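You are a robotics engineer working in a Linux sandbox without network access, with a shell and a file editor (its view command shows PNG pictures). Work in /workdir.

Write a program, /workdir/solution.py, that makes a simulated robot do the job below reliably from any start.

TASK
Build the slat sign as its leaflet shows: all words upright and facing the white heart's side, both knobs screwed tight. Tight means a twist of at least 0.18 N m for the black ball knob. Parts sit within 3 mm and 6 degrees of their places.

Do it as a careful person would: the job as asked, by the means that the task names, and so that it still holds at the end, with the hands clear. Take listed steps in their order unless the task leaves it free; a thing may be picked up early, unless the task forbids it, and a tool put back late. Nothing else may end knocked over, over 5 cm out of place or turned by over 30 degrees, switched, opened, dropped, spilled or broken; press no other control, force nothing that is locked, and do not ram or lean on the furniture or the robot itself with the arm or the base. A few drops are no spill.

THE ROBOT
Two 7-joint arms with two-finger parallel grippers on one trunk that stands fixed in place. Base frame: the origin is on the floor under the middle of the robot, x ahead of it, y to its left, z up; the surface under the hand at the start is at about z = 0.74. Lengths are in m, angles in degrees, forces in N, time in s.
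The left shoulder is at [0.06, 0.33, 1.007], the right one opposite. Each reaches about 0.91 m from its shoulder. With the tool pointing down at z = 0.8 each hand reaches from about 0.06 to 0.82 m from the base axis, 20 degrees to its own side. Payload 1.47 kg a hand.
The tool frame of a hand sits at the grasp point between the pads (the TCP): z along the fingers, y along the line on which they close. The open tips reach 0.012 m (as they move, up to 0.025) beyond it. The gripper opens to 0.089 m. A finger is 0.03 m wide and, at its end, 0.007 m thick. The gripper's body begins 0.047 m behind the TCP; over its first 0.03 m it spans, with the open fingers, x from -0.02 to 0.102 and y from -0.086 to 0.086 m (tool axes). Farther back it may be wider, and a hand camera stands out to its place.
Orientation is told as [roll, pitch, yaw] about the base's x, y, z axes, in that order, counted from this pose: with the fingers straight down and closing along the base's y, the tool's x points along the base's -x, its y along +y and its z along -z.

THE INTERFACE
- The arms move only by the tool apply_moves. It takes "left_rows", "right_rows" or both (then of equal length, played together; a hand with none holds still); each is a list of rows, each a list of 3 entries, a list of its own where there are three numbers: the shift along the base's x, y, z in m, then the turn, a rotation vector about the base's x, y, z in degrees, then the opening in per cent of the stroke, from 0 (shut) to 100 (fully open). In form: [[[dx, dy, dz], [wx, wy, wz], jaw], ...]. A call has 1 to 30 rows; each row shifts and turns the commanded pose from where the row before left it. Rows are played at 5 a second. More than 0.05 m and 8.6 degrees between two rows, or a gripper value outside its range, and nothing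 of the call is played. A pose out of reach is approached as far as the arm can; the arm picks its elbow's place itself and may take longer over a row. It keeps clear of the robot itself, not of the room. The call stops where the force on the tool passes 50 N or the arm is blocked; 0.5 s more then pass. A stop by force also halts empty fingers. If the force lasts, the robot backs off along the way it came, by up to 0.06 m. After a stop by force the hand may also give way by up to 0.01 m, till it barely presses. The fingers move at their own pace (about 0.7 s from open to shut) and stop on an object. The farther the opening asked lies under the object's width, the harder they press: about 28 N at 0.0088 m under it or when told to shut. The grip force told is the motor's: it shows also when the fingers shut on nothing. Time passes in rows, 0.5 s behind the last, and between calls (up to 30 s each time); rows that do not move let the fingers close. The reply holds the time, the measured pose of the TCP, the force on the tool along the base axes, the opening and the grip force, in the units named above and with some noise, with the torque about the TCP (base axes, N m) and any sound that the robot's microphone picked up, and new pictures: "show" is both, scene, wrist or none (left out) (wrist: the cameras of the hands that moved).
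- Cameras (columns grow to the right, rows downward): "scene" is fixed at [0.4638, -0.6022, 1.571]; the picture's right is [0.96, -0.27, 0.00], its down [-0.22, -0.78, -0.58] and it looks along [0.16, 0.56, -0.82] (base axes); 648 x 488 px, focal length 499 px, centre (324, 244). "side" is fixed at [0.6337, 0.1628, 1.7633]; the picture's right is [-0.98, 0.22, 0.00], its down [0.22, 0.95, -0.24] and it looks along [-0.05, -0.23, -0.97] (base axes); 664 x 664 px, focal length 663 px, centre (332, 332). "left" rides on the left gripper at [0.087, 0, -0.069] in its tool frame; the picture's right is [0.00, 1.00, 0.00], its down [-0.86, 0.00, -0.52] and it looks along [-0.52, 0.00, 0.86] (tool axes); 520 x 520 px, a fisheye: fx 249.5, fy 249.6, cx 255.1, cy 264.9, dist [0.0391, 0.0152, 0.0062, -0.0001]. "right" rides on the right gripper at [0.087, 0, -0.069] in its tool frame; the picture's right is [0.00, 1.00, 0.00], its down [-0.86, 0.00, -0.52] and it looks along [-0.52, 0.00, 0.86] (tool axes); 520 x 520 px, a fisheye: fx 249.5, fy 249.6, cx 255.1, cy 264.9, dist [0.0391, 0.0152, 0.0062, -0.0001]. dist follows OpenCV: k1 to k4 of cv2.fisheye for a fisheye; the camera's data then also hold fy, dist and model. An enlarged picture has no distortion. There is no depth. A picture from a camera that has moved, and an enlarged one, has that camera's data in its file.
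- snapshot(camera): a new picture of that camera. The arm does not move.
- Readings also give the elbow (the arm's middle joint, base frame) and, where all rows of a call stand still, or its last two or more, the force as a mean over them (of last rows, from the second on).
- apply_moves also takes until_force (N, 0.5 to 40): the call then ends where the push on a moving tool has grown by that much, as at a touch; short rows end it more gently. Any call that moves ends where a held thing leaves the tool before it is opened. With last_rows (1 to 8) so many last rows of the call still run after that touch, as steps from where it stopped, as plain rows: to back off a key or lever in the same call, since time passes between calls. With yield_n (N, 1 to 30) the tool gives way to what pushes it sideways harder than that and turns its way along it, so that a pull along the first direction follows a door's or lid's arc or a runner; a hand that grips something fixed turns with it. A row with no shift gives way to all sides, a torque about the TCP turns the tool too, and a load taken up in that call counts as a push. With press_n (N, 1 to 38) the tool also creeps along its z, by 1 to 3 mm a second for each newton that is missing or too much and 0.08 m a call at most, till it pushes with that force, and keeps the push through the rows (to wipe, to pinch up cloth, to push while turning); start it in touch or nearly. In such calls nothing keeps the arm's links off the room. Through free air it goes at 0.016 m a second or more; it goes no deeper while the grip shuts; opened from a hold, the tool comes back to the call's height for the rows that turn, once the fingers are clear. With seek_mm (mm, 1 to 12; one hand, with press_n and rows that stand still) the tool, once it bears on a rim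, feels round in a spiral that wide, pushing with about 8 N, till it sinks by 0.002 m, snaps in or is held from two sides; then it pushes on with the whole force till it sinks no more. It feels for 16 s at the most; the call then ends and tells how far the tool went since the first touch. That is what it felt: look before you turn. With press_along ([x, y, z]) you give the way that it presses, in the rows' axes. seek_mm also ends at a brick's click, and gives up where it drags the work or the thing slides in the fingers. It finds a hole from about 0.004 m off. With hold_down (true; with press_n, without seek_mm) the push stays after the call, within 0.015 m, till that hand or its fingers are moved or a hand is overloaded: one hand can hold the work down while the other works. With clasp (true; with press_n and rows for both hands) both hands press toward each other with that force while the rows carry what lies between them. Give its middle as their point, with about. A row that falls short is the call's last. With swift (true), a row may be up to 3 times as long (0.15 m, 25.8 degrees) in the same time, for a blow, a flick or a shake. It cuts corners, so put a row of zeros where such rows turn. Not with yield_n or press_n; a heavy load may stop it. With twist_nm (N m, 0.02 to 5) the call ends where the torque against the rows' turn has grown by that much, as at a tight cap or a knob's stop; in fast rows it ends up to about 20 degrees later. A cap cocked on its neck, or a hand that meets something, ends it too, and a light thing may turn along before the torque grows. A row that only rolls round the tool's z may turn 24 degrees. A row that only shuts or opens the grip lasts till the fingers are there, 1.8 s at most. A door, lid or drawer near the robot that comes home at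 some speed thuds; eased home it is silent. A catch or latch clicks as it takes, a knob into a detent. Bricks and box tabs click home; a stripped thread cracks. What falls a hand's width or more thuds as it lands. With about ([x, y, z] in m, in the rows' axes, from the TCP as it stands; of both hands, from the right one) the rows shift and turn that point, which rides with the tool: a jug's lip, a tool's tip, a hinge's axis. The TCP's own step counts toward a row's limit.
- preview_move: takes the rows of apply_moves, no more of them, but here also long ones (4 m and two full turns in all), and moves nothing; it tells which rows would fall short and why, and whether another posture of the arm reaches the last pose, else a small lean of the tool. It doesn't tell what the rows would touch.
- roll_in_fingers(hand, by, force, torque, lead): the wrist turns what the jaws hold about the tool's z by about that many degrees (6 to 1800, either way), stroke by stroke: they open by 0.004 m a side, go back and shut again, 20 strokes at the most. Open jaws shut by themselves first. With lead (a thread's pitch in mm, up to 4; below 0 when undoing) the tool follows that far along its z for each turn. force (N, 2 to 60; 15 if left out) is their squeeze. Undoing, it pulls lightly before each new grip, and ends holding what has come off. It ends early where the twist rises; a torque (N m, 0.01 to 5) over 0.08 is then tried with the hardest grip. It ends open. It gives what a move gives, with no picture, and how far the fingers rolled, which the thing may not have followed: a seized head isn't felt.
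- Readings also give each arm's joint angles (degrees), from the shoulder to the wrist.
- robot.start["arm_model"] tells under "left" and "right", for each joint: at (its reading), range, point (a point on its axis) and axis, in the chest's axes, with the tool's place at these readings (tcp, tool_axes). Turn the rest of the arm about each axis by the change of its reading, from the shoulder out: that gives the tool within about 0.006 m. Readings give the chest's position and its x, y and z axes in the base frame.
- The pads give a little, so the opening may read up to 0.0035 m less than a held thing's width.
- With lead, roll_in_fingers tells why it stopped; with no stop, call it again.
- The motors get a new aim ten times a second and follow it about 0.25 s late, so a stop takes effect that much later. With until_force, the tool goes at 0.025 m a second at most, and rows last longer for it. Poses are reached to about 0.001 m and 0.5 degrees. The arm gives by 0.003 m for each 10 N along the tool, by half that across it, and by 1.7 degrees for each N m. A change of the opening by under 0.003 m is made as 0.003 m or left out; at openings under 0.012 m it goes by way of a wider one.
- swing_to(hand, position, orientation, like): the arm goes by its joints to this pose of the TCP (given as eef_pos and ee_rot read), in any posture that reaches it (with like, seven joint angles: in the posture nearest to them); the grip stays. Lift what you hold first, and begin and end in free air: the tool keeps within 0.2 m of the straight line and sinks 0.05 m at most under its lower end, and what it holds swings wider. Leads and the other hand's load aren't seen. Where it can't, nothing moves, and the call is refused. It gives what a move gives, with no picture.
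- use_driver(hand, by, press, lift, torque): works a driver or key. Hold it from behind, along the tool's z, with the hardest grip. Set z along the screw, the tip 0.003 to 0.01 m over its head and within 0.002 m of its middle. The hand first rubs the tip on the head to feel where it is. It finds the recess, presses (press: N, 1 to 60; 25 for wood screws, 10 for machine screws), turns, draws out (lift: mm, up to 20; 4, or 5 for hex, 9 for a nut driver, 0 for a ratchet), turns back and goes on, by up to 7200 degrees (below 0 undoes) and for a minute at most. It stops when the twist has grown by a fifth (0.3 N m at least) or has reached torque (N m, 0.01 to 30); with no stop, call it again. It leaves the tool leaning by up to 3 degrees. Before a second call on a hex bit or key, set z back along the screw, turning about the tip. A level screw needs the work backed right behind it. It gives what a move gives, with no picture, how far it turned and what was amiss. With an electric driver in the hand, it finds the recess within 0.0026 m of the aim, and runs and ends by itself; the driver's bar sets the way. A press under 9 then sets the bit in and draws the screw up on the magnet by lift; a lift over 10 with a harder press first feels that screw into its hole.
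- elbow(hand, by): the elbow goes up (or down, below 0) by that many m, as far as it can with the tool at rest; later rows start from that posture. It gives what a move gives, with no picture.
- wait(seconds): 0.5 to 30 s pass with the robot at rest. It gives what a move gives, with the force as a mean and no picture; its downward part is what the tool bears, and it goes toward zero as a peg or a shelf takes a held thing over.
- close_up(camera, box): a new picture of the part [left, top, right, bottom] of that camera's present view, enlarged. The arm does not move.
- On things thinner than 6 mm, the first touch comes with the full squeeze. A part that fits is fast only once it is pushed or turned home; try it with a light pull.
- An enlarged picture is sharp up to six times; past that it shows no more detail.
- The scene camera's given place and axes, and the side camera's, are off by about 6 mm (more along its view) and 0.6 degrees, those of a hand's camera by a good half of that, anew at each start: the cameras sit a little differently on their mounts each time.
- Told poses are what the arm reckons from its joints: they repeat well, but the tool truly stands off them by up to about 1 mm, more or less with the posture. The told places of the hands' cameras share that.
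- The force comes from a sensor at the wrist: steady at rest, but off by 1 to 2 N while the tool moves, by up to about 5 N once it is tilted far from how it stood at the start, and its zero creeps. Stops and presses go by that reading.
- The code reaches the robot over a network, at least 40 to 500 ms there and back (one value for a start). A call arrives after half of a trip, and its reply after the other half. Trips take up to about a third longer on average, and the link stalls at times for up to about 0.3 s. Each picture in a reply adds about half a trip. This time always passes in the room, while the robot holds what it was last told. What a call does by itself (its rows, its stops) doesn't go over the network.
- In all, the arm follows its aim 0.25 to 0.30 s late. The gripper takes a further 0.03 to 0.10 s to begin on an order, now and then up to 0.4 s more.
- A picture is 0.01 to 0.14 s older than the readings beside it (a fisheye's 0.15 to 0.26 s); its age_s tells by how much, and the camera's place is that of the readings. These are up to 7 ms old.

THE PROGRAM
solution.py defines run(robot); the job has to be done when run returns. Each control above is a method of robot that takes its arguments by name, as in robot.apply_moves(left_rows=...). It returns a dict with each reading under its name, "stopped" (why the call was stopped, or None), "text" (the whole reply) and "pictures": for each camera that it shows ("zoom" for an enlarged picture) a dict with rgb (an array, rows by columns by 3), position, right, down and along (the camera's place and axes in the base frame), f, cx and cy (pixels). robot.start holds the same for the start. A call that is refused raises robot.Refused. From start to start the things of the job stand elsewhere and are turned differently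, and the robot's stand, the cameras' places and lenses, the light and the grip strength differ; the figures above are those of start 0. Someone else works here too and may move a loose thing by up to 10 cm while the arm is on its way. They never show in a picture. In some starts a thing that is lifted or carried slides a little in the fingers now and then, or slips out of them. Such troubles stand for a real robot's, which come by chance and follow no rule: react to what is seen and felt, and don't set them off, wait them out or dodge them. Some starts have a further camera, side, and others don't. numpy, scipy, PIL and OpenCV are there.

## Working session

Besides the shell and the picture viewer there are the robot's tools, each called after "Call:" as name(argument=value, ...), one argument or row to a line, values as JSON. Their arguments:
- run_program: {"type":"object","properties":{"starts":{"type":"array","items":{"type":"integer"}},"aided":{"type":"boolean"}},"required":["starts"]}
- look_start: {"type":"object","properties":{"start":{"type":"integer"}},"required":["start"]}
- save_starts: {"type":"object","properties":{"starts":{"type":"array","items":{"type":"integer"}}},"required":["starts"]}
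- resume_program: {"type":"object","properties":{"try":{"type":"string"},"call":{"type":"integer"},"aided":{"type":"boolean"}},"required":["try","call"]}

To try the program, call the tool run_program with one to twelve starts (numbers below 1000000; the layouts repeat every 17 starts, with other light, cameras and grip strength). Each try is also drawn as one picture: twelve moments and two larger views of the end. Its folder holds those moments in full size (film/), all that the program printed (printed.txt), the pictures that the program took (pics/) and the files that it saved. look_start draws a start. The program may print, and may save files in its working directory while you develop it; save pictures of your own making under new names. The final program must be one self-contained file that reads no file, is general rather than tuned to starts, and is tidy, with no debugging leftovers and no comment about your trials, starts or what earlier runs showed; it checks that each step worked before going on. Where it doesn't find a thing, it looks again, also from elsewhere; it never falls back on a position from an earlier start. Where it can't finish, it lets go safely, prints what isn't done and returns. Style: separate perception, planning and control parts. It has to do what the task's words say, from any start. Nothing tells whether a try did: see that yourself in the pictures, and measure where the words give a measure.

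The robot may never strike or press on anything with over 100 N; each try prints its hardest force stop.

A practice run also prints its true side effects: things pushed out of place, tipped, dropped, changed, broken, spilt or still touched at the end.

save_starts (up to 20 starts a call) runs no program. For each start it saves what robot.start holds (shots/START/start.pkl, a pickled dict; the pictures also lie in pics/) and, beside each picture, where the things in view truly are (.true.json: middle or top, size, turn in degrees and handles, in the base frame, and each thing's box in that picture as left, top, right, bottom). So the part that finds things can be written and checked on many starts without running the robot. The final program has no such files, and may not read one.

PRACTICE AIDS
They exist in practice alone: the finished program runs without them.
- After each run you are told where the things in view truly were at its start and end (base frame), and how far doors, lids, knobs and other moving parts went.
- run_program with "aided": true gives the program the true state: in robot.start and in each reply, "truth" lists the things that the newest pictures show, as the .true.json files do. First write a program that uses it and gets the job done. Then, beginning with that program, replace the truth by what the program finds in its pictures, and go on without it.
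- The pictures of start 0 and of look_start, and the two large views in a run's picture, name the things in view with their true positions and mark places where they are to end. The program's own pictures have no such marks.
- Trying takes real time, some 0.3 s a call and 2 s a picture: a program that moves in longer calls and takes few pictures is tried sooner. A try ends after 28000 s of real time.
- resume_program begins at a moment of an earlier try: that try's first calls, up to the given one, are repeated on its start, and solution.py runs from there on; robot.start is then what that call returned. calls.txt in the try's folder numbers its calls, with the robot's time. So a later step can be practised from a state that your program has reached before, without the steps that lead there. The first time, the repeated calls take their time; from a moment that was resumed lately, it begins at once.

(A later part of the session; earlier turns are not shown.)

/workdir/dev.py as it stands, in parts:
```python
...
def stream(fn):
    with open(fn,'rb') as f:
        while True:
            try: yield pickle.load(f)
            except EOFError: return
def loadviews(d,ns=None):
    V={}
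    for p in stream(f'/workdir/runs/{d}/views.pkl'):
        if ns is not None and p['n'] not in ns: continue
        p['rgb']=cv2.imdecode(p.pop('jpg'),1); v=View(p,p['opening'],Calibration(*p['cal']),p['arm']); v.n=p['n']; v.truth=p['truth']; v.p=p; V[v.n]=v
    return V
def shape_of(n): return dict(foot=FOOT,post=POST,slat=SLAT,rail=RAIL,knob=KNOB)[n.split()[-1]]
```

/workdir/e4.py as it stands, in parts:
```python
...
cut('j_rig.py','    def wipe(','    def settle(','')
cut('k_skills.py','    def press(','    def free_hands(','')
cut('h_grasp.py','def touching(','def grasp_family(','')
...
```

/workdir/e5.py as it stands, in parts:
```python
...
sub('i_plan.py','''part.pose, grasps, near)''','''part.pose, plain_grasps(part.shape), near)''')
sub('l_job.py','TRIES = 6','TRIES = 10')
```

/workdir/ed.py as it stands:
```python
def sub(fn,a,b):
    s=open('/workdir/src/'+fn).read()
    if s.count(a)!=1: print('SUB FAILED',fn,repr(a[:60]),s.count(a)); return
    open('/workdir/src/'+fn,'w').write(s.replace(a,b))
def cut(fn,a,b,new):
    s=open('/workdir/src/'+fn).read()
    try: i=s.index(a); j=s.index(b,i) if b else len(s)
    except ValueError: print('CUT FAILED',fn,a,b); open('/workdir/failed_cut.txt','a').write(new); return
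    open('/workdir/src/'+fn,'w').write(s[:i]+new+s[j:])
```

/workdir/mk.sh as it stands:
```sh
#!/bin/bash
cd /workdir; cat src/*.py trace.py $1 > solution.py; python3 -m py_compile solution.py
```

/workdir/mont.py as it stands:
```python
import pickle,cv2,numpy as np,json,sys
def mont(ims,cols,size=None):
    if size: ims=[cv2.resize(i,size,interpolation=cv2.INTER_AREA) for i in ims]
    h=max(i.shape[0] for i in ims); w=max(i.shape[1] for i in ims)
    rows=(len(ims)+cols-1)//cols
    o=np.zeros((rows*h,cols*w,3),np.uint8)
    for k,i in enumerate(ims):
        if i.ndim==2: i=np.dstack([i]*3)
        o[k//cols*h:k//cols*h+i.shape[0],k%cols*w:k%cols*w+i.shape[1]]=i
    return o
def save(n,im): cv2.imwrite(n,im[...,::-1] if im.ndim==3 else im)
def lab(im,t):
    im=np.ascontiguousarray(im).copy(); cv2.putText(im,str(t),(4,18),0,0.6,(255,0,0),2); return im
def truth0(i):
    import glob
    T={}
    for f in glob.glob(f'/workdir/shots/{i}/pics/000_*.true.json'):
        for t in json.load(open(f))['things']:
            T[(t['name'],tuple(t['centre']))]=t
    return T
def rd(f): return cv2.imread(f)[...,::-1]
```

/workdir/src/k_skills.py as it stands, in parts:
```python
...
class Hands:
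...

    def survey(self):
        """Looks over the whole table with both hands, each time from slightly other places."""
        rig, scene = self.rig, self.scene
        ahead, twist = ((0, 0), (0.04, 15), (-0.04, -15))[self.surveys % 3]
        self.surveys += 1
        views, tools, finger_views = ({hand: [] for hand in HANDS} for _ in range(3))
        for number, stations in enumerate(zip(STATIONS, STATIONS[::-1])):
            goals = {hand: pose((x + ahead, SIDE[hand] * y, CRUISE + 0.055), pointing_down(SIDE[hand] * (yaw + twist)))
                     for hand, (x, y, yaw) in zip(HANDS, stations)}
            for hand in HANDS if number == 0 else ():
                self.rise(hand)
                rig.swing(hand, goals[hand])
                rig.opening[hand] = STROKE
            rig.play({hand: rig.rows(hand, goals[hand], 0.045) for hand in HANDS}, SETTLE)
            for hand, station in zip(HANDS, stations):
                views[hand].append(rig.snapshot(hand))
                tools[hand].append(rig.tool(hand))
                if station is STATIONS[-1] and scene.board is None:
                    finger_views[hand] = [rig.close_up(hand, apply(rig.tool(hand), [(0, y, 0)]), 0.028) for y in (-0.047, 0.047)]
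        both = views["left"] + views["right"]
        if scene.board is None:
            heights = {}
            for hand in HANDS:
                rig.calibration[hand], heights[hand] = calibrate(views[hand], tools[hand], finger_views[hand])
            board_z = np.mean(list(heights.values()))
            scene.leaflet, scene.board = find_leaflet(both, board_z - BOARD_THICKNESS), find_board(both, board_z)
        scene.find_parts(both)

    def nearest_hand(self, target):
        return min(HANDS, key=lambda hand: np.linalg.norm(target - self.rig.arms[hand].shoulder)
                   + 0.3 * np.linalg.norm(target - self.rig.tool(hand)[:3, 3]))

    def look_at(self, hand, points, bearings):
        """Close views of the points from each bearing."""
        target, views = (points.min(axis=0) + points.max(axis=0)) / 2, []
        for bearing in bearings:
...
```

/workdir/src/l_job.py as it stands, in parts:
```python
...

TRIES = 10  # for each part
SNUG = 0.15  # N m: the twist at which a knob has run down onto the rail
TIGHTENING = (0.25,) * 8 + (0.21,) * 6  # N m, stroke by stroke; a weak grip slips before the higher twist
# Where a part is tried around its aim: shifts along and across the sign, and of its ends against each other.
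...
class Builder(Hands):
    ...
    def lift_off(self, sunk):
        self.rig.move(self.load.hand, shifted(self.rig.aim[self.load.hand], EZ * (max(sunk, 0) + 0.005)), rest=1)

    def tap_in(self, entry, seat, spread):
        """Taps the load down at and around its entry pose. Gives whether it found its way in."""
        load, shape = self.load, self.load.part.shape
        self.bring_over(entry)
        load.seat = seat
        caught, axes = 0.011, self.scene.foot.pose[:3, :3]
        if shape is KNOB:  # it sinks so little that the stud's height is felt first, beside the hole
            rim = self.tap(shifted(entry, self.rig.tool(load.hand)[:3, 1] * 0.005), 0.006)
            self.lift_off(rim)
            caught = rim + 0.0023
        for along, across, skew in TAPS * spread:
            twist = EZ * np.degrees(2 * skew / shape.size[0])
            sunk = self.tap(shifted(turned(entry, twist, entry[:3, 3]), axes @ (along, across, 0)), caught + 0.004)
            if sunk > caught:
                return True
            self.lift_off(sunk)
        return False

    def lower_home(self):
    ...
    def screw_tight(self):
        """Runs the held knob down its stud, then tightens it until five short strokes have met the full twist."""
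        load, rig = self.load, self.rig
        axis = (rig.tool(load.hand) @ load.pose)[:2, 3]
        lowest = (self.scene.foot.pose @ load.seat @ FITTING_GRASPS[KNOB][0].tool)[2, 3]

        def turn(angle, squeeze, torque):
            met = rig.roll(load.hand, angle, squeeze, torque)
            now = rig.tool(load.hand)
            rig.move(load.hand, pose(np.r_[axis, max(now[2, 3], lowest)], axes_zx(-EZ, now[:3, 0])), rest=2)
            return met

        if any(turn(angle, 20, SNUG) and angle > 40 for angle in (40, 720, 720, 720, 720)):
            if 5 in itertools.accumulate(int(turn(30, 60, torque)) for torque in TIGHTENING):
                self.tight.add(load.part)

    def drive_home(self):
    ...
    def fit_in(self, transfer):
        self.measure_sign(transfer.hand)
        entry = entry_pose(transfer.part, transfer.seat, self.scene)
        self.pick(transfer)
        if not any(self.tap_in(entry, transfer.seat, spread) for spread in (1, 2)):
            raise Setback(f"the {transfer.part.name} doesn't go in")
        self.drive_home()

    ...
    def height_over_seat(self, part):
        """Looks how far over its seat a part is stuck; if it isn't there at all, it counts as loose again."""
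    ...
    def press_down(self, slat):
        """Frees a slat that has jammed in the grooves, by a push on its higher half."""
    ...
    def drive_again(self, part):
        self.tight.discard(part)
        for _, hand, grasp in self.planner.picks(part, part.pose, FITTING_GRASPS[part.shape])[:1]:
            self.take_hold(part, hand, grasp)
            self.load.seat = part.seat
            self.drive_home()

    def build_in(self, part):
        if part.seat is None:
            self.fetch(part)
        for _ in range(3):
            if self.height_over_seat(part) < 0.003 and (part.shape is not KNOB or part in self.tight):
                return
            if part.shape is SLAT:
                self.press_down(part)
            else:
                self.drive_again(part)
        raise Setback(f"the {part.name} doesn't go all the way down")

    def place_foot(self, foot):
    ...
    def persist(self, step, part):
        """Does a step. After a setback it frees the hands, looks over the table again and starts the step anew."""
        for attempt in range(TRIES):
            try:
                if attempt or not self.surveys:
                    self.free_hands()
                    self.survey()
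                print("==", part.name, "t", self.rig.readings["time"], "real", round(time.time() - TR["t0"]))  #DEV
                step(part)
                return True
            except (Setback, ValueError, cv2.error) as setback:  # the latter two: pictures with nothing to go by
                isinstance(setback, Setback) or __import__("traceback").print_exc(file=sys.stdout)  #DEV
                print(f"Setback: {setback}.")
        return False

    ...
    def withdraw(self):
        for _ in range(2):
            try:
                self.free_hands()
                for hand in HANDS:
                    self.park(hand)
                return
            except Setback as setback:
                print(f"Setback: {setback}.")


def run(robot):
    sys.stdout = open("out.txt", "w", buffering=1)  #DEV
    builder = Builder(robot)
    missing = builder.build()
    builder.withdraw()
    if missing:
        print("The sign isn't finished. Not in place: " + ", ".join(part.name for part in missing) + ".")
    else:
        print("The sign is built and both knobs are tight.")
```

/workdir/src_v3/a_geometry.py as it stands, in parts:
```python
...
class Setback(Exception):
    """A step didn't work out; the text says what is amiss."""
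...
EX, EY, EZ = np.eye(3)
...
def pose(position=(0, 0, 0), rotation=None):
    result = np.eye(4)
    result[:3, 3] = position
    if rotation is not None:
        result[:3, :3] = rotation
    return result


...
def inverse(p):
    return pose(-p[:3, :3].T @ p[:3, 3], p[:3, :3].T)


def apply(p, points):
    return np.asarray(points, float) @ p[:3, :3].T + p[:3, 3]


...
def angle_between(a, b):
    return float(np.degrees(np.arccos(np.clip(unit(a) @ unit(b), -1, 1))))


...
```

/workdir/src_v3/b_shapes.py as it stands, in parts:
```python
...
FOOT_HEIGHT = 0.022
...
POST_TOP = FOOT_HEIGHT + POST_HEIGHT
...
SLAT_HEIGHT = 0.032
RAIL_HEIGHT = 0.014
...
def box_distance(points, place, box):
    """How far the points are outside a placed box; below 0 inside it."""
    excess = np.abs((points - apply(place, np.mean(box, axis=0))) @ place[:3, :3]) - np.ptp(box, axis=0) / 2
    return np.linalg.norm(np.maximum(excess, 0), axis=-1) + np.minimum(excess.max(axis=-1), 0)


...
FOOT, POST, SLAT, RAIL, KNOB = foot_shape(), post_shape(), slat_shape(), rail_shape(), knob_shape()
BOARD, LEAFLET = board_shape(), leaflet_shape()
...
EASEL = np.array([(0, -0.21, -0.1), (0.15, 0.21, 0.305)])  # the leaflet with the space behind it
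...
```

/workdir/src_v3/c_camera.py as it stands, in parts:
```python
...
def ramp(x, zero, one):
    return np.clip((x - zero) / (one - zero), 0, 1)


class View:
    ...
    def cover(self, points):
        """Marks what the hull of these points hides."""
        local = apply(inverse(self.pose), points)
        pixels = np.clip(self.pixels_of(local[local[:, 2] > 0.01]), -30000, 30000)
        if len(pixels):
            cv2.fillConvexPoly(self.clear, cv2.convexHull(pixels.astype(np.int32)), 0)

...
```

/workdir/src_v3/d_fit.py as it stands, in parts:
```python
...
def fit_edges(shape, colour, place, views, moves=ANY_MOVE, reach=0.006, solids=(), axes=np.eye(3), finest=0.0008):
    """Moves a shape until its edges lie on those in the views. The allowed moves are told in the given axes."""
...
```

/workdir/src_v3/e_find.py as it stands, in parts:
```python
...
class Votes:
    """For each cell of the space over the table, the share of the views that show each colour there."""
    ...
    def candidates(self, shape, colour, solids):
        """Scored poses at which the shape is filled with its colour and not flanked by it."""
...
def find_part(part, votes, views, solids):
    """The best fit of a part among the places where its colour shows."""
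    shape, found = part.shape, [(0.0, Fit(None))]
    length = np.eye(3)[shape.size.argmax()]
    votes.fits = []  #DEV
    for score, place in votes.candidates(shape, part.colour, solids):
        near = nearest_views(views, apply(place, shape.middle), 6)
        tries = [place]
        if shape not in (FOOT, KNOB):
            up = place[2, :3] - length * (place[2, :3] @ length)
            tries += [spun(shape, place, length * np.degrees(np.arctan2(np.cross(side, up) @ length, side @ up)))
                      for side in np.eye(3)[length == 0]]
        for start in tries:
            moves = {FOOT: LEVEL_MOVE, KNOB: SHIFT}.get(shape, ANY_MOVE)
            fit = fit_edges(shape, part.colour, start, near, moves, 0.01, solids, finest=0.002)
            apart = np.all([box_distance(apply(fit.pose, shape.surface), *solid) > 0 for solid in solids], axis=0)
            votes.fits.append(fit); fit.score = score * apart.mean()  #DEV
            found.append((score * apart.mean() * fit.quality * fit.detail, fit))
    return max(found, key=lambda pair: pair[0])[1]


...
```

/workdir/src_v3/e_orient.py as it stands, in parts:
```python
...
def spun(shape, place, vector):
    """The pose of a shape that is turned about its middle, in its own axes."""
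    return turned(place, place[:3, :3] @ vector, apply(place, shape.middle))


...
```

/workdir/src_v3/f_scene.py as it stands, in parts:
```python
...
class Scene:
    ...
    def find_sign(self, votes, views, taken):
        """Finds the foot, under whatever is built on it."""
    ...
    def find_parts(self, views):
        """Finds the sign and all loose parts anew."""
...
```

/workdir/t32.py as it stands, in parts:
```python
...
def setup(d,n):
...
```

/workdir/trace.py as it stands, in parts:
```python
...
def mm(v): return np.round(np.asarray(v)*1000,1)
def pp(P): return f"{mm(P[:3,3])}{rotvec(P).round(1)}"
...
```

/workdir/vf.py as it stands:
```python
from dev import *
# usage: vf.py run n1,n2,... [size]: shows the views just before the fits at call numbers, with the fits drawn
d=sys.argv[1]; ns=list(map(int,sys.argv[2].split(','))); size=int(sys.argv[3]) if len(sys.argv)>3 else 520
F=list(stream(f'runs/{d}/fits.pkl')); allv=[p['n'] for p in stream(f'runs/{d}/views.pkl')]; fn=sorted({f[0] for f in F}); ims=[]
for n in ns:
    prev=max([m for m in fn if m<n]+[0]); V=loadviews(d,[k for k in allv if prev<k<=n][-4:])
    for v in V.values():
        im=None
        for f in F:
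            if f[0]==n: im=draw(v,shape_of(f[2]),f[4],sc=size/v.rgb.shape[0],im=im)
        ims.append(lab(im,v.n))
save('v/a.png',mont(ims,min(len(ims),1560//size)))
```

```bash
cd /workdir && grep -v '^   #' runs/021_start112/out.txt | grep -v 'home' | cut -c1-170 | awk '/== first knob/{f=1} f' | grep -E 'refit|found.*foot|shows|==|exam'; grep -E '^   #(51[3-9]|52[0-2]|56[5-9]|67[5-9]|68[0-5]) ' runs/021_start112/out.txt | cut -c1-200
```

```text
== first knob t 819.7 real 1063
  exam #411 first knob [ 491.  -348.   762.7] y-0.7 T0.0 ch 0.9mm 0.7deg o0.98 d0.88 f1.00 
  refit #417 foot [558.8  -4.2 769. ] y77.1 T0.0 ch 1.0mm 0.1deg o0.93 d0.85 f0.95 
  refit #417 first post [537.5 -97.  846.6] y75.7 T0.0 ch 0.4mm 1.4deg o0.93 d0.79 f0.96 
  refit #417 second post [580.3  88.5 847.1] y-102.7 T0.1 ch 0.2mm 0.3deg o0.90 d0.88 f0.85 
  refit #420 first knob [ 491.1 -347.6  762.7] y-0.0 T0.0 ch 0.4mm 0.0deg o0.93 d0.82 f1.00 
   shows [52.0, 68.0, 41.0, 103.0]
  refit #486 foot [559.   -3.9 768.6] y76.9 T0.0 ch 0.6mm 0.1deg o0.93 d0.86 f0.94 
  refit #486 first post [537.6 -96.4 846.6] y72.6 T0.0 ch 0.1mm 4.4deg o0.86 d0.80 f0.98 
  refit #486 second post [579.8  88.5 846.9] y-103.3 T0.6 ch 0.5mm 0.7deg o0.83 d0.86 f0.89 
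== second knob t 1281.7 real 1511
  exam #495 second knob [ 571.9 -300.2  762.8] y-0.6 T0.0 ch 1.0mm 0.6deg o0.98 d0.90 f1.00 
  refit #501 foot [559.2  -3.7 768.7] y76.9 T0.0 ch 0.3mm 0.1deg o0.94 d0.85 f0.96 
  refit #501 first post [537.7 -96.3 846.7] y72.8 T0.0 ch 0.1mm 4.1deg o0.89 d0.81 f0.97 
  refit #501 second post [580.   88.9 846.7] y-103.4 T0.6 ch 0.2mm 0.7deg o0.74 d0.84 f0.89 
  refit #504 second knob [ 572.2 -299.8  762.8] y-0.0 T0.0 ch 0.5mm 0.0deg o0.93 d0.84 f1.00 
   shows [8.0, 0.0, 78.0, 66.0, 0.0]
   shows [8.0, 0.0, 51.0, 61.0, 0.0]
  found #644 foot [561.1  -1.4 768.3] y76.4 T0.0 ch 3.0mm 0.5deg o0.98 d0.77 f0.92 
== second knob t 1578.8 real 1836
  exam #654 second knob [407.8  11.8 763.3] y4.8 T0.0 ch 3.1mm 4.8deg o0.97 d0.69 f1.00 
  refit #660 foot [560.7  -0.7 770.1] y76.5 T0.0 ch 2.0mm 0.0deg o0.94 d0.79 f0.95 
  refit #660 first post [539.  -93.  848.1] y73.7 T0.2 ch 0.5mm 2.8deg o0.93 d0.90 f0.91 
  refit #660 second post [583.   91.6 847.4] y-103.6 T0.4 ch 0.8mm 0.4deg o0.81 d0.76 f0.90 
  refit #663 second knob [408.   11.4 763.3] y-0.0 T0.0 ch 0.5mm 0.0deg o0.94 d0.87 f1.00 
   shows [45.0, 45.0, 78.0, 90.0, 4.0]
  refit #706 foot [560.4  -0.2 769.2] y76.4 T0.0 ch 1.0mm 0.0deg o0.91 d0.79 f0.95 
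  refit #706 first post [538.9 -92.6 847.2] y73.3 T0.1 ch 0.6mm 3.1deg o0.94 d0.90 f0.88 
  refit #706 second post [582.4  92.1 847.2] y-107.0 T0.2 ch 0.4mm 3.4deg o0.95 d0.92 f0.86 
   #514 t1335 swing r  [ 578.7   89.1 1011.9] [-0.2, 0.0, -102.4] F[0.1, -0.1, -0.5] M0.03 w27.5  
   #515 t1337 apply r  [578.3  88.5 975. ] [-0.1, 0.0, -102.4] F[-0.1, -0.4, -0.4] M0.03 w27.5  
   #517 t1340 apply r {'until_force': 6} [583.3  87.5 955.5] [-0.2, 0.0, -102.4] F[-0.1, -0.3, -0.4] M0.03 w27.5  
   #518 t1343 apply r {'until_force': 3.5} [584.2  87.5 951.4] [-0.2, -0.1, -102.4] F[0.0, -0.4, 0.3] M0.03 w27.5 STOP stopped in row 8 (right hand): the force on the tool changed by as much as was as
   #519 t1344 apply r  [583.5  87.3 955.7] [-0.2, -0.1, -102.4] F[-0.2, -0.3, -0.3] M0.03 w27.5  
   #520 t1346 apply r {'until_force': 6} [578.6  88.8 954.8] [0.2, 0.3, -103.0] F[-0.1, -0.3, -0.4] M0.03 w27.5  
   #521 t1348 apply r {'until_force': 3.5} [578.3  88.8 951.4] [0.2, 0.3, -103.0] F[0.1, -0.2, 0.3] M0.03 w27.5 STOP stopped in row 9 (right hand): the force on the tool changed by as much as was aske
   #522 t1350 apply r  [578.   88.5 956.4] [0.2, 0.3, -103.0] F[-0.1, -0.3, -0.6] M0.02 w27.5  
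   #566 t1427 apply r {'until_force': 6} [583.3  87.7 956. ] [0.0, 0.1, -102.8] F[-0.1, 0.0, -0.3] M0.03 w27.5  
   #567 t1430 apply r {'until_force': 3.5} [583.   87.8 946.5] [0.0, 0.1, -102.8] F[-0.5, -0.2, 2.6] M0.02 w27.5  
   #568 t1431 apply r  [583.4  87.4 953.1] [0.0, 0.1, -102.8] F[-0.1, -0.1, -0.1] M0.03 w27.5  
   #569 t1433 apply r {'until_force': 6} [578.8  88.6 955.7] [0.0, 0.1, -102.8] F[0.0, -0.1, -0.3] M0.03 w27.5  
   #676 t1651 apply l {'until_force': 6} [579.6  92.7 961.2] [0.2, 0.1, 76.4] F[0.9, -0.4, 0.5] M0.0 w27.5  
   #677 t1654 apply l {'until_force': 3.5} [579.7  92.4 956.6] [0.2, 0.1, 76.4] F[0.7, -0.6, 1.0] M-0.01 w27.5 STOP stopped in row 10 (left hand): the force on the tool changed by as much as was asked
   #678 t1655 apply l  [579.7  92.7 961.8] [0.2, 0.1, 76.4] F[0.9, -0.3, 0.6] M-0.01 w27.5  
   #679 t1657 apply l {'until_force': 6} [583.5  91.4 961.1] [-0.2, -0.2, 76.4] F[0.8, -0.2, 0.1] M-0.01 w27.5  
   #680 t1661 apply l {'until_force': 3.5} [584.   91.2 951.3] [-0.2, -0.2, 76.4] F[0.5, -0.2, 0.8] M0.0 w27.5 STOP stopped in row 13 (left hand): the force on the tool changed by as much as was asked
   #681 t1666 roll_ l {'by': 40, 'force': 20, 'torque': 0.15, 'lead': 1.0} [583.8  91.2 951.2] [-0.2, -0.1, 36.6] F[0.8, -0.8, 0.2] M0.0 w41.5  fingers rolled: 40.0 strokes: 1
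   #682 t1668 apply l  [583.8  91.2 951.2] [-0.2, -0.1, 36.6] F[0.9, -0.7, 0.3] M0.0 w41.5  
   #683 t1717 roll_ l {'by': 720, 'force': 20, 'torque': 0.15, 'lead': 1.0} [584.   91.4 949.5] [0.3, -0.8, 35.8] F[0.6, -0.4, 0.4] M0.0 w41.5  fingers rolled: 720.0 strokes: 5
   #684 t1719 apply l  [583.2  90.8 949.5] [-0.1, -0.1, 35.8] F[0.7, -0.3, 0.3] M0.0 w41.5  
   #685 t1769 roll_ l {'by': 720, 'force': 20, 'torque': 0.15, 'lead': 1.0} [584.3  91.7 948.8] [0.6, 0.1, 38.2] F[0.5, -0.5, 0.3] M0.0 w41.5  fingers rolled: 720.0 strokes: 5
```

```bash
cd /workdir && cat dev.py && ./mk.sh && ls runs | tail -2
```

```text
import glob,sys,time
for _f in sorted(glob.glob('/workdir/src/*.py'))+['/workdir/trace.py']: exec(compile(open(_f).read(),_f,'exec'))
from mont import *
_S=pickle.load(open('/workdir/shots/0/start.pkl','rb')); ARMS={h:Arm(_S['arm_model'][h],pose(_S['chest position'])) for h in HANDS}
def mkview(p,cal=None):
    arm=np.concatenate([ARMS[h].links(np.array(p['state'][h+'_joint angles'])) for h in HANDS])
    v=View(p,p['state'][p['cam']+'_grip_width'],Calibration() if cal is None else Calibration(*cal[p['cam']][:4]),arm); v.tag=p['tag']; return v
def draw(v,shape,place,solids=(),sc=1,im=None):
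    im=cv2.resize((255*(v.rgb/255)**0.7).astype(np.uint8),None,fx=sc,fy=sc) if im is None else im; sp=visible_edges(shape,place,v,solids)
    for u,o in zip(v.project(sp[0]),sp[3]): cv2.circle(im,tuple(np.round(((u+.5)*sc-.5)*8).astype(int)),8,(255,0,0) if o else (0,255,0),-1,cv2.LINE_AA,3)
    return im
def stream(fn):
    with open(fn,'rb') as f:
        while True:
            try: yield pickle.load(f)
            except EOFError: return
def loadviews(d,ns=None):
    V={}
    for p in stream(f'/workdir/runs/{d}/views.pkl'):
        if ns is not None and p['n'] not in ns: continue
        p['rgb']=cv2.imdecode(p.pop('jpg'),1); v=View(p,p['opening'],Calibration(*p['cal']),p['arm']); v.n=p['n']; v.truth=p['truth']; v.p=p; V[v.n]=v
    return V
def shape_of(n): return dict(foot=FOOT,post=POST,slat=SLAT,rail=RAIL,knob=KNOB)[n.split()[-1]]
021_start115
022_start105
```

```bash
cd /workdir && cat > t34.py <<'E'
from dev import *
from multiprocessing import Pool
import re
def compound(parts,foot):
    E=[];B=[]
    for sh,P in parts:
        L=inverse(foot)@P; e=sh.edges
        E.append(np.c_[apply(L,e[:,:3]),e[:,3:6]@L[:3,:3].T,e[:,6:9]@L[:3,:3].T,e[:,9:]])
    return E
def one(d):
    out=d+'\n'
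    F=list(stream(f'runs/{d}/fits.pkl')); L=open(f'runs/{d}/out.txt').read().split('\n')
    ns=[];pend=None
    for l in L:
        if l.startswith('   shows'): pend=l
        m=re.match(r'  held #(\d+)',l)
        if m and pend: ns.append(int(m[1])); pend=None
    V=loadviews(d,[n-1 for n in ns])
    for n in ns:
        v=V[n-1]; h=[f for f in F if f[0]==n][0]; v.cover(apply(h[3],shape_of(h[2]).surface))
        r=[f for f in F if f[0]<n and f[1]=='refit' and f[2]=='foot'][-1]
        parts=[(shape_of(f[2]),f[4],'brown' if f[2]=='foot' else 'white') for f in F if f[0]==r[0] and f[1]=='refit']
        foot=r[4]
        extra=[]
        if 'knob' in h[2]: parts.append((RAIL,foot@pose(EZ*(POST_TOP+RAIL_HEIGHT/2)),'brown'))
        k={'brown':0,'green':1,'white':2,'black':3}.get(h[2].split()[0],0 if 'post' in h[2] else 4)
        extra=[(foot@pose(EZ*(FOOT_HEIGHT+SLAT_HEIGHT*(i+.5))),SLAT.boxes[0]) for i in range(k)]
        o=f'  {n} {h[2][:8]:8}'; S=[];W=[]
        for i,(sh,P,c) in enumerate(parts):
            sol=extra+[(Q,b) for j,(s2,Q,_) in enumerate(parts) if j!=i for b in s2.boxes]
            f=fit_edges(sh,c,P,[v],(0,1),0.006,sol,finest=0.001)
            s=(f.pose-P)[:2,3]; S.append(s); W.append(max(f.evidence,0))
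            o+=f' {mm(s)} e{f.evidence:.0f}'
        m=np.average(S,axis=0,weights=np.array(W)+1e-9)
        out+=f'{np.linalg.norm(m)*1000:.1f}/{sum(W):.0f} '+('\n'+o+'\n' if np.linalg.norm(m)>.0012 else '')
    return out
if __name__=='__main__':
    for o in Pool(2).imap(one,[d.split('/')[-1] for d in sorted(glob.glob('runs/'+sys.argv[1]))]): print(o,flush=True)
E
time python3 t34.py '021*'
```

```text
021_start102
0.1/136 0.3/268 0.4/336 0.4/366 0.2/385 0.2/319 0.6/235 0.4/209 0.9/247 
021_start103
0.6/114 0.7/249 0.8/335 0.1/399 0.8/291 0.4/339 0.8/186 1.3/183 
  354 first kn [1.1 0.1] e56 [0. 0.] e0 [ 1.3 -0. ] e72 [ 1.5 -0.7] e55
0.2/225 
021_start104
0.3/122 0.5/267 0.3/396 0.2/348 0.4/364 0.3/322 0.4/131 0.5/189 0.1/180 
021_start105
0.3/146 0.2/92 0.5/411 
021_start106
0.8/136 0.8/122 0.6/392 0.7/365 0.4/385 0.4/364 0.5/166 0.6/282 0.4/175 
021_start107
0.0/148 0.7/187 0.3/389 0.6/371 0.5/381 0.4/328 0.3/159 0.7/181 0.3/113 
021_start108
0.5/158 1.0/196 0.1/401 0.9/370 0.3/379 0.8/289 0.7/190 0.3/190 0.9/248 
021_start109
0.8/144 0.0/334 0.1/401 0.4/381 0.3/368 0.4/334 0.6/187 0.2/335 1.1/248 
021_start110
0.4/142 0.7/285 0.1/380 0.1/395 0.1/363 0.4/343 0.3/196 0.5/209 1.2/227 
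021_start111
0.6/126 0.9/200 0.6/390 0.4/402 0.5/310 1.0/294 1.1/200 0.7/199 0.8/152 
021_start112
0.1/154 0.9/290 0.4/399 0.9/385 0.3/365 0.2/311 1.0/161 1.1/263 1.1/178 1.5/152 
  562 second k [ 0.5 -0.8] e50 [0. 0.] e0 [ 2.  -1.7] e41 [ 0.1 -1.3] e61
1.0/244 
021_start115
0.3/164 0.4/196 0.1/384 0.4/395 0.4/376 0.2/337 0.3/151 0.6/311 0.6/200 
real	0m5.959s
user	0m9.630s
sys	0m0.700s
```

```bash
cd /workdir && python3 vf.py 021_start112 501,660 760
```

```text
(no output)
```

View /workdir/v/a.png

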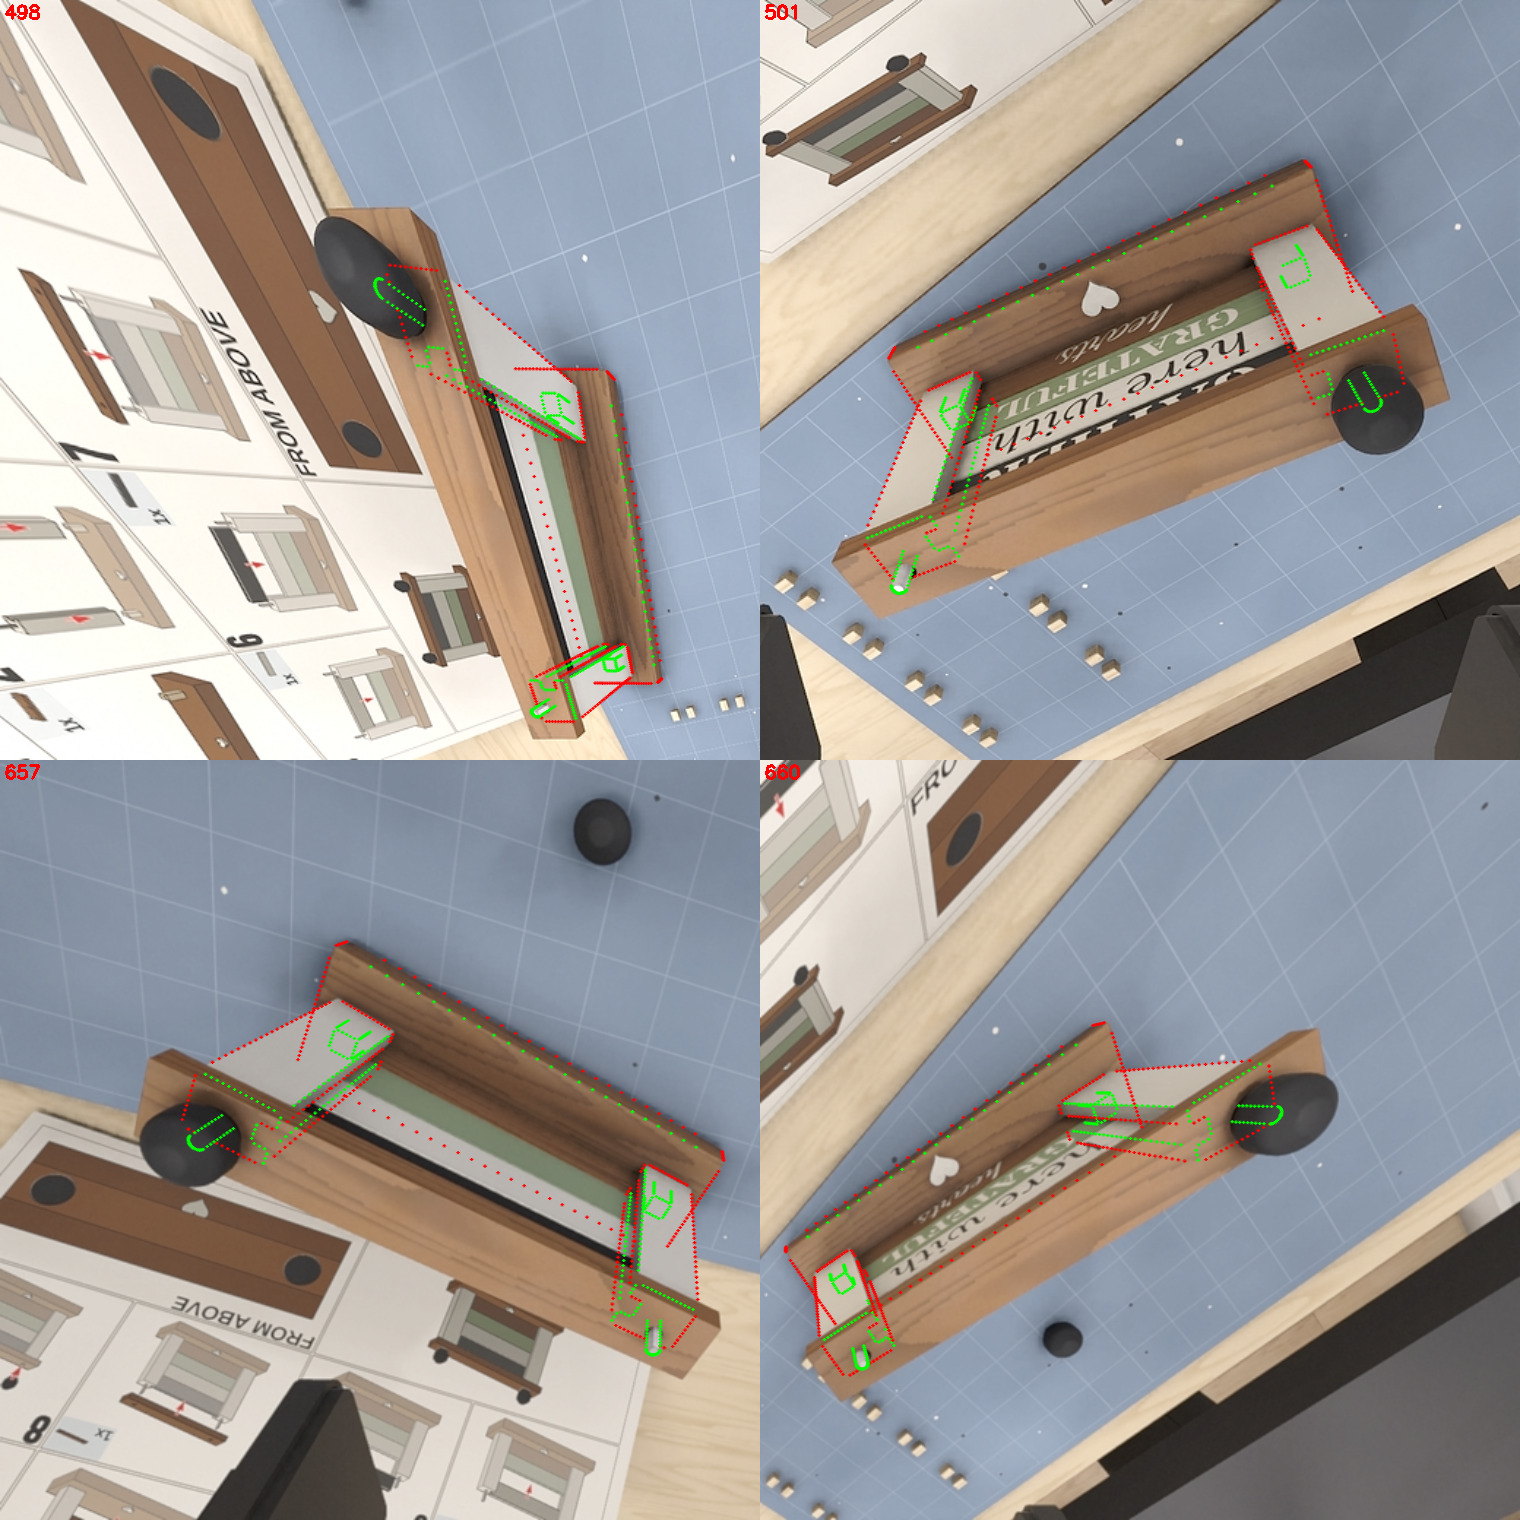

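```bash
cd /workdir && cp -r src src_v4 && cat > e6.py <<'E'
from ed import *
sub('l_job.py','TIGHTENING = (0.25,) * 8 + (0.21,) * 6  # N m, stroke by stroke; a weak grip slips before the higher twist',
 '# The twists to which a knob is tightened, in N m; each stroke in which the fingers slip leads on to the next.\nTIGHTENING = (0.25, 0.25, 0.25, 0.25, 0.22, 0.22, 0.2, 0.2, 0.19, 0.19, 0.19)')
sub('l_job.py','''        if any(turn(angle, 20, SNUG) and angle > 40 for angle in (40, 720, 720, 720, 720)):
            if 5 in itertools.accumulate(int(turn(30, 60, torque)) for torque in TIGHTENING):
                self.tight.add(load.part)
''','''        turn(40, 20, SNUG)
        if not any(turn(720, 20, SNUG) for _ in range(4)):
            return
        firm_strokes = 0
        for torque in TIGHTENING:
            while turn(30, 60, torque):
                firm_strokes += 1
                if firm_strokes == 5:
                    self.tight.add(load.part)
                    return
''')
sub('l_job.py','''        for _ in range(3):
            if self.height_over_seat(part) < 0.003 and (part.shape is not KNOB or part in self.tight):
                return
            if part.shape is SLAT:
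                self.press_down(part)
            else:
                self.drive_again(part)
        raise Setback(f"the {part.name} doesn't go all the way down")
''','''        for _ in range(2):
            if self.height_over_seat(part) < SEATED and (part.shape is not KNOB or part in self.tight):
                return
            if part.shape is SLAT:
                self.press_down(part)
            else:
                self.drive_again(part)
        if self.height_over_seat(part) > SEATED:
            raise Setback(f"the {part.name} doesn't go all the way down")
''')
sub('l_job.py','TRIES = 10  # for each part\n','TRIES = 10  # for each part\nSEATED = 0.003  # a part that is no higher than this over its seat is home\n')
sub('l_job.py','''    else:
        print("The sign is built and both knobs are tight.")''','''    elif len(builder.tight) < 2:
        print("The sign is built, but the fingers slip before both knobs are tight.")
    else:
        print("The sign is built and both knobs are tight.")''')
sub('l_job.py','for spread in (1, 2)):','for spread in (1, 2, 3)):')
sub('l_job.py','''            caught = rim + 0.0023
''','''            caught = rim + KNOB_CATCH
''')
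sub('l_job.py','''            self.lift_off(sunk)
        return False
''','''            if shape is KNOB:
                caught = min(caught, sunk + KNOB_CATCH + 0.001)
            self.lift_off(sunk)
        return False
''')
sub('l_job.py','SNUG = 0.15','KNOB_CATCH = 0.0023  # a knob that sinks this far below the stud\'s end is on it\nSNUG = 0.15')
sub('k_skills.py','''    def survey(self):
        """Looks over the whole table with both hands, each time from slightly other places."""
''','''    def scan(self):
        """Looks over the whole table with both hands, each time from slightly other places."""
''')
sub('k_skills.py','''        scene.find_parts(both)
''','''        scene.find_parts(both)

    def survey(self):
        """Finds all parts anew, and looks again while one is missing."""
        for _ in range(3):
            self.scan()
            if all(part.pose is not None for part in self.scene.parts):
                return
''')
import re
for fn in('k_skills.py','l_job.py'):
    s=open('src/'+fn).read().replace('self.surveys','self.scans'); open('src/'+fn,'w').write(s)
sub('e_find.py','''        if shape not in (FOOT, KNOB):
            up = place[2, :3] - length * (place[2, :3] @ length)
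            tries += [spun(shape, place, length * np.degrees(np.arctan2(np.cross(side, up) @ length, side @ up)))
                      for side in np.eye(3)[length == 0]]
''','''        if shape not in (FOOT, KNOB):
            up = place[2, :3] - length * (place[2, :3] @ length)
            rolls = [np.degrees(np.arctan2(np.cross(side, up) @ length, side @ up)) for side in np.eye(3)[length == 0]]
            tries += [spun(shape, place, length * roll) for roll in (rolls if np.linalg.norm(up) > 0.3 else (45, 90, 135))]
        off_board = ramp(box_distance(place[:3, 3] * (1, 1, 0) + EZ * votes.table_z, votes.board, BOARD.boxes[0]), 0.05, 0.15)
''')
sub('e_find.py','found.append((score * apart.mean() * fit.quality * fit.detail, fit))','found.append((score * (1 - 0.3 * off_board) * apart.mean() * fit.quality * fit.detail, fit))')
E
python3 e6.py; cat t32.py; grep -h 'found' runs/021_start102/out.txt runs/021_start115/out.txt runs/017_start64/out.txt runs/017_start70/out.txt | awk '{for(i=1;i<=NF;i++) if($i ~ /^o0/){ if (substr($i,2)+0<0.7) print}} /NONE/{print}' | cut -c1-150
```

```text
from dev import *
import io,contextlib,re
from multiprocessing import Pool
def surveys(d):
    F=list(stream(f'runs/{d}/fits.pkl')); return sorted({f[0] for f in F if f[1]=='found'}),F
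def setup(d,n):
    ns,F=surveys(d); P=[p for p in stream(f'runs/{d}/views.pkl')]
    cal={p['cam']:p['cal'] for p in P if p['n']>38}
    def views(n):
        V=[]
        for p in [p for p in P if 2<p['n']<=n and p.get('model')=='fisheye'][-20:]:
            p=dict(p); p['rgb']=cv2.imdecode(p['jpg'],1); V.append(View(p,p['opening'],Calibration(*cal[p['cam']]),p['arm']))
        return V
    if len(cal)<2: return None,None
    V=views(ns[0]); S=Scene(); S.leaflet,S.board=find_leaflet(V,.739),find_board(V,.748)
    for f in F:
        if f[0]<n:
            p=[p for p in S.parts if p.name==f[2]][0]; p.pose=f[4]
            if f[1]=='seat' and p.seat is None: p.seat=min(seats_of(p,S),key=lambda s:pose_gap(S.foot.pose@s,p.pose)[0])
    return S,(V if n==ns[0] else views(n))
def one(a):
    d,n=a; S,V=setup(d,n); s=io.StringIO(); t0=time.time()
    if S is None: return f'{d} skipped'
    with contextlib.redirect_stdout(s): S.find_parts(V)
    L=[re.sub(r'\s+',' ',l)[10:] for l in s.getvalue().split('\n') if 'NONE' in l or re.search(r' o0\.[0-6]| f0\.[0-5]',l)]
    return f'{d} #{n} {time.time()-t0:.0f}s '+' || '.join(L)
if __name__=='__main__':
    A=[]
    for a in sys.argv[1:]:
        if ':' in a: A.append((a.split(':')[0],int(a.split(':')[1])))
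        else: A+=[(d[5:],n) for d in sorted(glob.glob('runs/'+a)) for n in surveys(d[5:])[0]]
    for o in Pool(2).imap(one,A): print(o,flush=True)
  found #38 second post [ 637.4 -231.7  824.7] y-107.0 T0.2  o0.50 d0.35 f0.87 
  found #116 second post [603.1 457.1 756. ] y59.4 T91.1  o0.47 d0.33 f0.76 
  found #38 second post [ 543.9 -345.2  823.6] y-26.3 T1.3 ch 1.4mm 1.3deg o0.61 d0.44 f0.75 
  found #38 second post [779.9 542.4 790.4] y-156.4 T57.4 ch 0.0mm 0.0deg o0.62 d0.38 f0.68 | err [181.9 480.4 -35.6] yaw -54.0 tilt 0
  found #38 second knob [ 149.3 -448.9  746.3] y0.0 T0.0  o0.36 d0.24 f0.96 | err [-339.7  -63.9  -17.7] yaw -22.0 tilt 0
```

```bash
cd /workdir && for d in runs/01[0-7]_* runs/021_*; do [ -f $d/out.txt ] && awk '/^== .*knob/{f=1} /^== .*(slat|rail|post)/{f=0} f&&/shows/{printf "| "} f&&/tap sunk/{printf "%s ",$3}' $d/out.txt; done | cut -c1-2500; echo; timeout 550 python3 t32.py 021_start102:38 021_start102:116 021_start115:38 017_start64:38 017_start70:38 021_start108:38
```

```text
| -1.1 3.9 | -0.5 4.6 | -0.4 4.7 | 0.3 4.9 | -1.6 -1.6 3.3 | -1.0 4.1 | -1.6 3.6 | -1.4 3.7 | -0.4 4.6 | -0.4 4.7 | -0.9 4.0 | -1.1 3.8 | -1.1 3.9 | -0.6 4.2 | -0.5 4.7 | -0.6 4.4 | 1.9 7.0 | -0.9 4.2 | 0.5 5.7 | -0.9 4.3 | -0.1 4.8 | 0.5 5.2 | -0.8 4.3 | -0.3 4.9 | -0.2 4.6 | -1.6 3.5 | -0.9 -0.8 -0.7 4.4 | -0.9 3.9 | -0.6 4.3 | -0.6 4.4 | -1.2 -0.9 -0.9 3.8 | -0.6 4.3 | 0.2 0.2 5.1 | -0.3 4.6 | -0.6 4.3 | -1.1 3.9 | -0.7 4.2 | -1.1 4.0 | -0.8 4.1 | -0.8 4.4 | -0.9 4.0 | -1.2 3.6 | 0.1 5.1 | -0.3 4.7 | -0.2 4.7 | -1.0 3.6 | -0.5 4.5 | -0.4 4.6 | -0.2 4.7 | -0.6 4.3 | 0.3 5.5 | -0.1 4.7 | -0.1 5.1 | 0.0 5.1 | -1.6 3.5 | -1.1 3.5 | -0.5 6.7 | 0.1 5.1 | -1.2 3.9 | -0.8 4.2 | -0.7 4.3 | -0.2 4.8 | -0.9 4.1 | -1.3 -1.2 3.9 | -0.9 -1.2 -0.9 4.0 | -1.1 -1.1 -1.0 -1.1 -1.1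 -1.3 -0.9 -1.0 -1.0 -0.9 -1.0 -0.9 | 3.8 -1.1 -1.3 -0.9 -1.3 -0.8 -1.1 -1.2 -1.1 -0.9 -1.2 -0.8 | -0.3 5.0 | -0.3 4.6 | -0.5 4.3 

021_start102 #38 50s 
021_start102 #116 39s second post [434.6 18.7 765.7] y-14.3 T91.2 o0.64 d0.36 f0.47 
021_start115 #38 54s 
017_start64 #38 51s 
017_start70 #38 43s 
021_start108 #38 40s second post [345.3 265.2 779.8] y62.5 T90.1 o0.51 d0.37 f0.51 
```

```bash
cd /workdir && cat > e7.py <<'E'
from ed import *
sub('l_job.py','''            if shape is KNOB:
                caught = min(caught, sunk + KNOB_CATCH + 0.001)
''','')
sub('l_job.py','caught = rim + KNOB_CATCH','caught = np.clip(rim, -0.0015, 0.0007) + KNOB_CATCH')
E
python3 e7.py; grep -h -E '(found|exam).* post' runs/021_start102/out.txt runs/021_start108/out.txt | cut -c1-120
cat > t35.py <<'E'
from t32 import *
def two(a):
    d,n=a.split(':'); S,V=setup(d,int(n)); s=io.StringIO()
    votes=Votes(V,S.board); taken=[(S.leaflet, EASEL + [[-0.008], [0.008]]), (S.board, BOARD.boxes[0] - EZ * 0.003)]
    with contextlib.redirect_stdout(s):
        S.find_sign(votes,V,taken); taken+=[x for p in [S.foot]+S.built for x in p.solids]
        print('leaflet',pp(S.leaflet))
        for p in S.posts:
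            if p.seat is not None: continue
            for sc,P in votes.candidates(POST,'white',taken): print('cand',round(sc,2),mm(apply(P,POST.middle)),round(angle_between(P[:3,2],EZ)))
            f=find_part(p,votes,V,taken)
            for g in votes.fits: print('   fit',mm(apply(g.pose,POST.middle)),np.round([g.score,g.outline,g.detail,g.fill],2))
            p.pose=f.pose; taken+=p.solids
    w=votes.shares[2]; save(f'v/w_{d}.png',np.dstack([w[:,:,5],w[:,:,20],w[:,:,38]]).repeat(2,0).repeat(2,1))
    return s.getvalue()
if __name__=='__main__':
    for o in Pool(2).imap(two,sys.argv[1:]): print(o)
E
python3 t35.py 021_start102:116 021_start108:38
```

```text
  found #38 first post [ 632.6 -393.5  825. ] y75.3 T0.2 ch 0.2mm 0.2deg o0.95 d0.80 f0.97 
  found #38 second post [ 637.4 -231.7  824.7] y-107.0 T0.2  o0.50 d0.35 f0.87 
  exam #51 first post [ 632.5 -393.7  824.9] y75.8 T0.0 ch 0.3mm 0.4deg o0.98 d0.73 f0.90 
  found #116 second post [603.1 457.1 756. ] y59.4 T91.1  o0.47 d0.33 f0.76 
  found #148 second post [ 637.7 -231.4  824.7] y179.6 T0.2 ch 0.3mm 0.2deg o0.86 d0.75 f0.91 
  exam #155 second post [ 637.4 -231.7  825. ] y179.1 T0.0 ch 0.5mm 0.4deg o0.93 d0.65 f0.96 
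  found #38 first post [ 584.3 -376.   815.3] y113.4 T0.1 ch 0.1mm 0.1deg o0.93 d0.74 f0.97 
  found #38 second post [ 694.5 -266.3  797. ] y92.0 T51.6 ch 0.0mm 0.0deg o0.81 d0.60 f0.95 
  exam #52 first post [ 584.2 -376.3  815.6] y113.9 T0.0 ch 0.5mm 0.4deg o0.95 d0.72 f0.97 
  exam #91 second post [ 694.6 -266.2  797.1] y-88.2 T51.6 ch 0.3mm 179.3deg o0.90 d0.72 f0.94 
  exam #113 second post [ 464.8 -251.9  824.7] y2.3 T0.0 ch 1.9mm 2.4deg o0.98 d0.81 f0.98 
  found #0 foot [591.6 -68.3 769.4] y115.6 T0.0 ch 0.3mm 0.0deg o0.97 d0.81 f0.88 
leaflet [ 743.5 -148.2  739. ][-3.7 29.8 13.8]
cand 0.42 [642.7 479.2 776.4] 83
cand 0.4 [592.1 461.9 763.2] 89
cand 0.39 [728.8 491.1 798.5] 50
cand 0.38 [421.7  14.  764.9] 88
cand 0.38 [698.1 487.6 780.3] 88
   fit [647.4 482.4 764.1] [0.42 0.4  0.24 0.9 ]
   fit [630.4 483.2 789.5] [0.42 0.34 0.2  0.8 ]
   fit [648.2 481.8 770.8] [0.42 0.43 0.24 0.88]
   fit [595.7 465.9 750.3] [0.4  0.41 0.27 0.75]
   fit [586.4 464.5 771. ] [0.4  0.38 0.2  0.73]
   fit [599.1 462.5 762.1] [0.4  0.56 0.35 0.64]
   fit [726.5 492.1 796.6] [0.39 0.47 0.29 0.7 ]
   fit [730.2 493.5 797.4] [0.39 0.39 0.27 0.68]
   fit [731.2 490.4 798. ] [0.39 0.45 0.28 0.58]
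   fit [425.4  11.8 761.8] [0.36 0.5  0.36 0.46]
   fit [424.9  11.6 765.9] [0.38 0.64 0.36 0.47]
   fit [426.2   8.9 748.1] [0.29 0.49 0.32 0.37]
   fit [695.8 484.3 782.8] [0.38 0.41 0.27 0.87]
   fit [697.6 482.2 787.5] [0.38 0.35 0.24 0.86]
   fit [694.7 487.3 778.4] [0.38 0.41 0.27 0.84]

  found #0 foot [482.8 -10.4 769.1] y90.4 T0.0  o0.92 d0.80 f0.92 
leaflet [ 691.8 -105.5  739. ][-0.9 30.   3.2]
cand 0.48 [ 583.6 -376.5  807.6] 0
cand 0.42 [597.4 526.5 771.7] 93
cand 0.41 [568.6 620.2 753.5] 88
cand 0.4 [570.1 641.5 764.6] 95
cand 0.4 [330.5 277.1 767.3] 93
   fit [ 584.3 -376.   803.3] [0.48 0.89 0.67 0.97]
   fit [ 584.3 -376.   803.3] [0.48 0.88 0.67 0.97]
   fit [ 583.3 -375.6  803.4] [0.48 0.65 0.44 0.95]
   fit [ 586.  -373.7  802.9] [0.48 0.52 0.41 0.93]
   fit [607.3 529.3 756.7] [0.42 0.51 0.33 0.83]
   fit [598.7 520.4 784.2] [0.42 0.41 0.24 0.8 ]
   fit [605.5 529.  766.8] [0.42 0.48 0.3  0.83]
   fit [570.8 623.6 754.2] [0.41 0.44 0.28 0.32]
   fit [570.7 622.5 758.5] [0.41 0.42 0.28 0.33]
   fit [570.8 623.3 754.4] [0.41 0.46 0.29 0.32]
   fit [571.1 647.1 760.3] [0.4  0.54 0.36 0.29]
   fit [569.6 645.7 764.8] [0.4  0.44 0.3  0.29]
   fit [568.9 647.6 766.7] [0.4  0.47 0.32 0.34]
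   fit [328.3 282.9 764.1] [0.4  0.54 0.43 0.54]
   fit [329.  275.  777.8] [0.4  0.44 0.32 0.51]
   fit [331.4 286.1 769.2] [0.4  0.46 0.34 0.48]
cand 0.42 [602.5 529.3 767.4] 90
cand 0.41 [ 668.4 -265.   786.1] 123
cand 0.4 [360.9 259.5 768.5] 87
cand 0.39 [330.6 274.9 769.7] 93
cand 0.37 [678.6 543.3 790.3] 53
   fit [608.7 530.6 753.2] [0.42 0.41 0.29 0.82]
   fit [601.3 531.8 772.4] [0.42 0.41 0.26 0.84]
   fit [609.4 526.7 765.4] [0.42 0.47 0.32 0.81]
   fit [ 683.6 -264.8  793. ] [0.38 0.8  0.55 0.98]
   fit [ 683.6 -265.1  792.4] [0.38 0.58 0.3  1.  ]
   fit [ 683.6 -264.8  793. ] [0.38 0.8  0.55 0.98]
   fit [356.5 261.  781. ] [0.4  0.43 0.33 0.47]
   fit [357.6 262.2 784.5] [0.4  0.5  0.31 0.46]
   fit [355.6 269.6 770.6] [0.4  0.5  0.32 0.44]
   fit [332.3 271.4 779.9] [0.39 0.51 0.35 0.5 ]
   fit [330.  271.1 778.8] [0.39 0.43 0.33 0.51]
   fit [327.5 275.6 774.8] [0.39 0.46 0.33 0.44]
   fit [682.5 545.2 788.7] [0.37 0.49 0.3  0.62]
   fit [683.7 545.3 786.6] [0.37 0.46 0.27 0.61]
   fit [678.9 542.2 793.7] [0.37 0.48 0.31 0.55]
```

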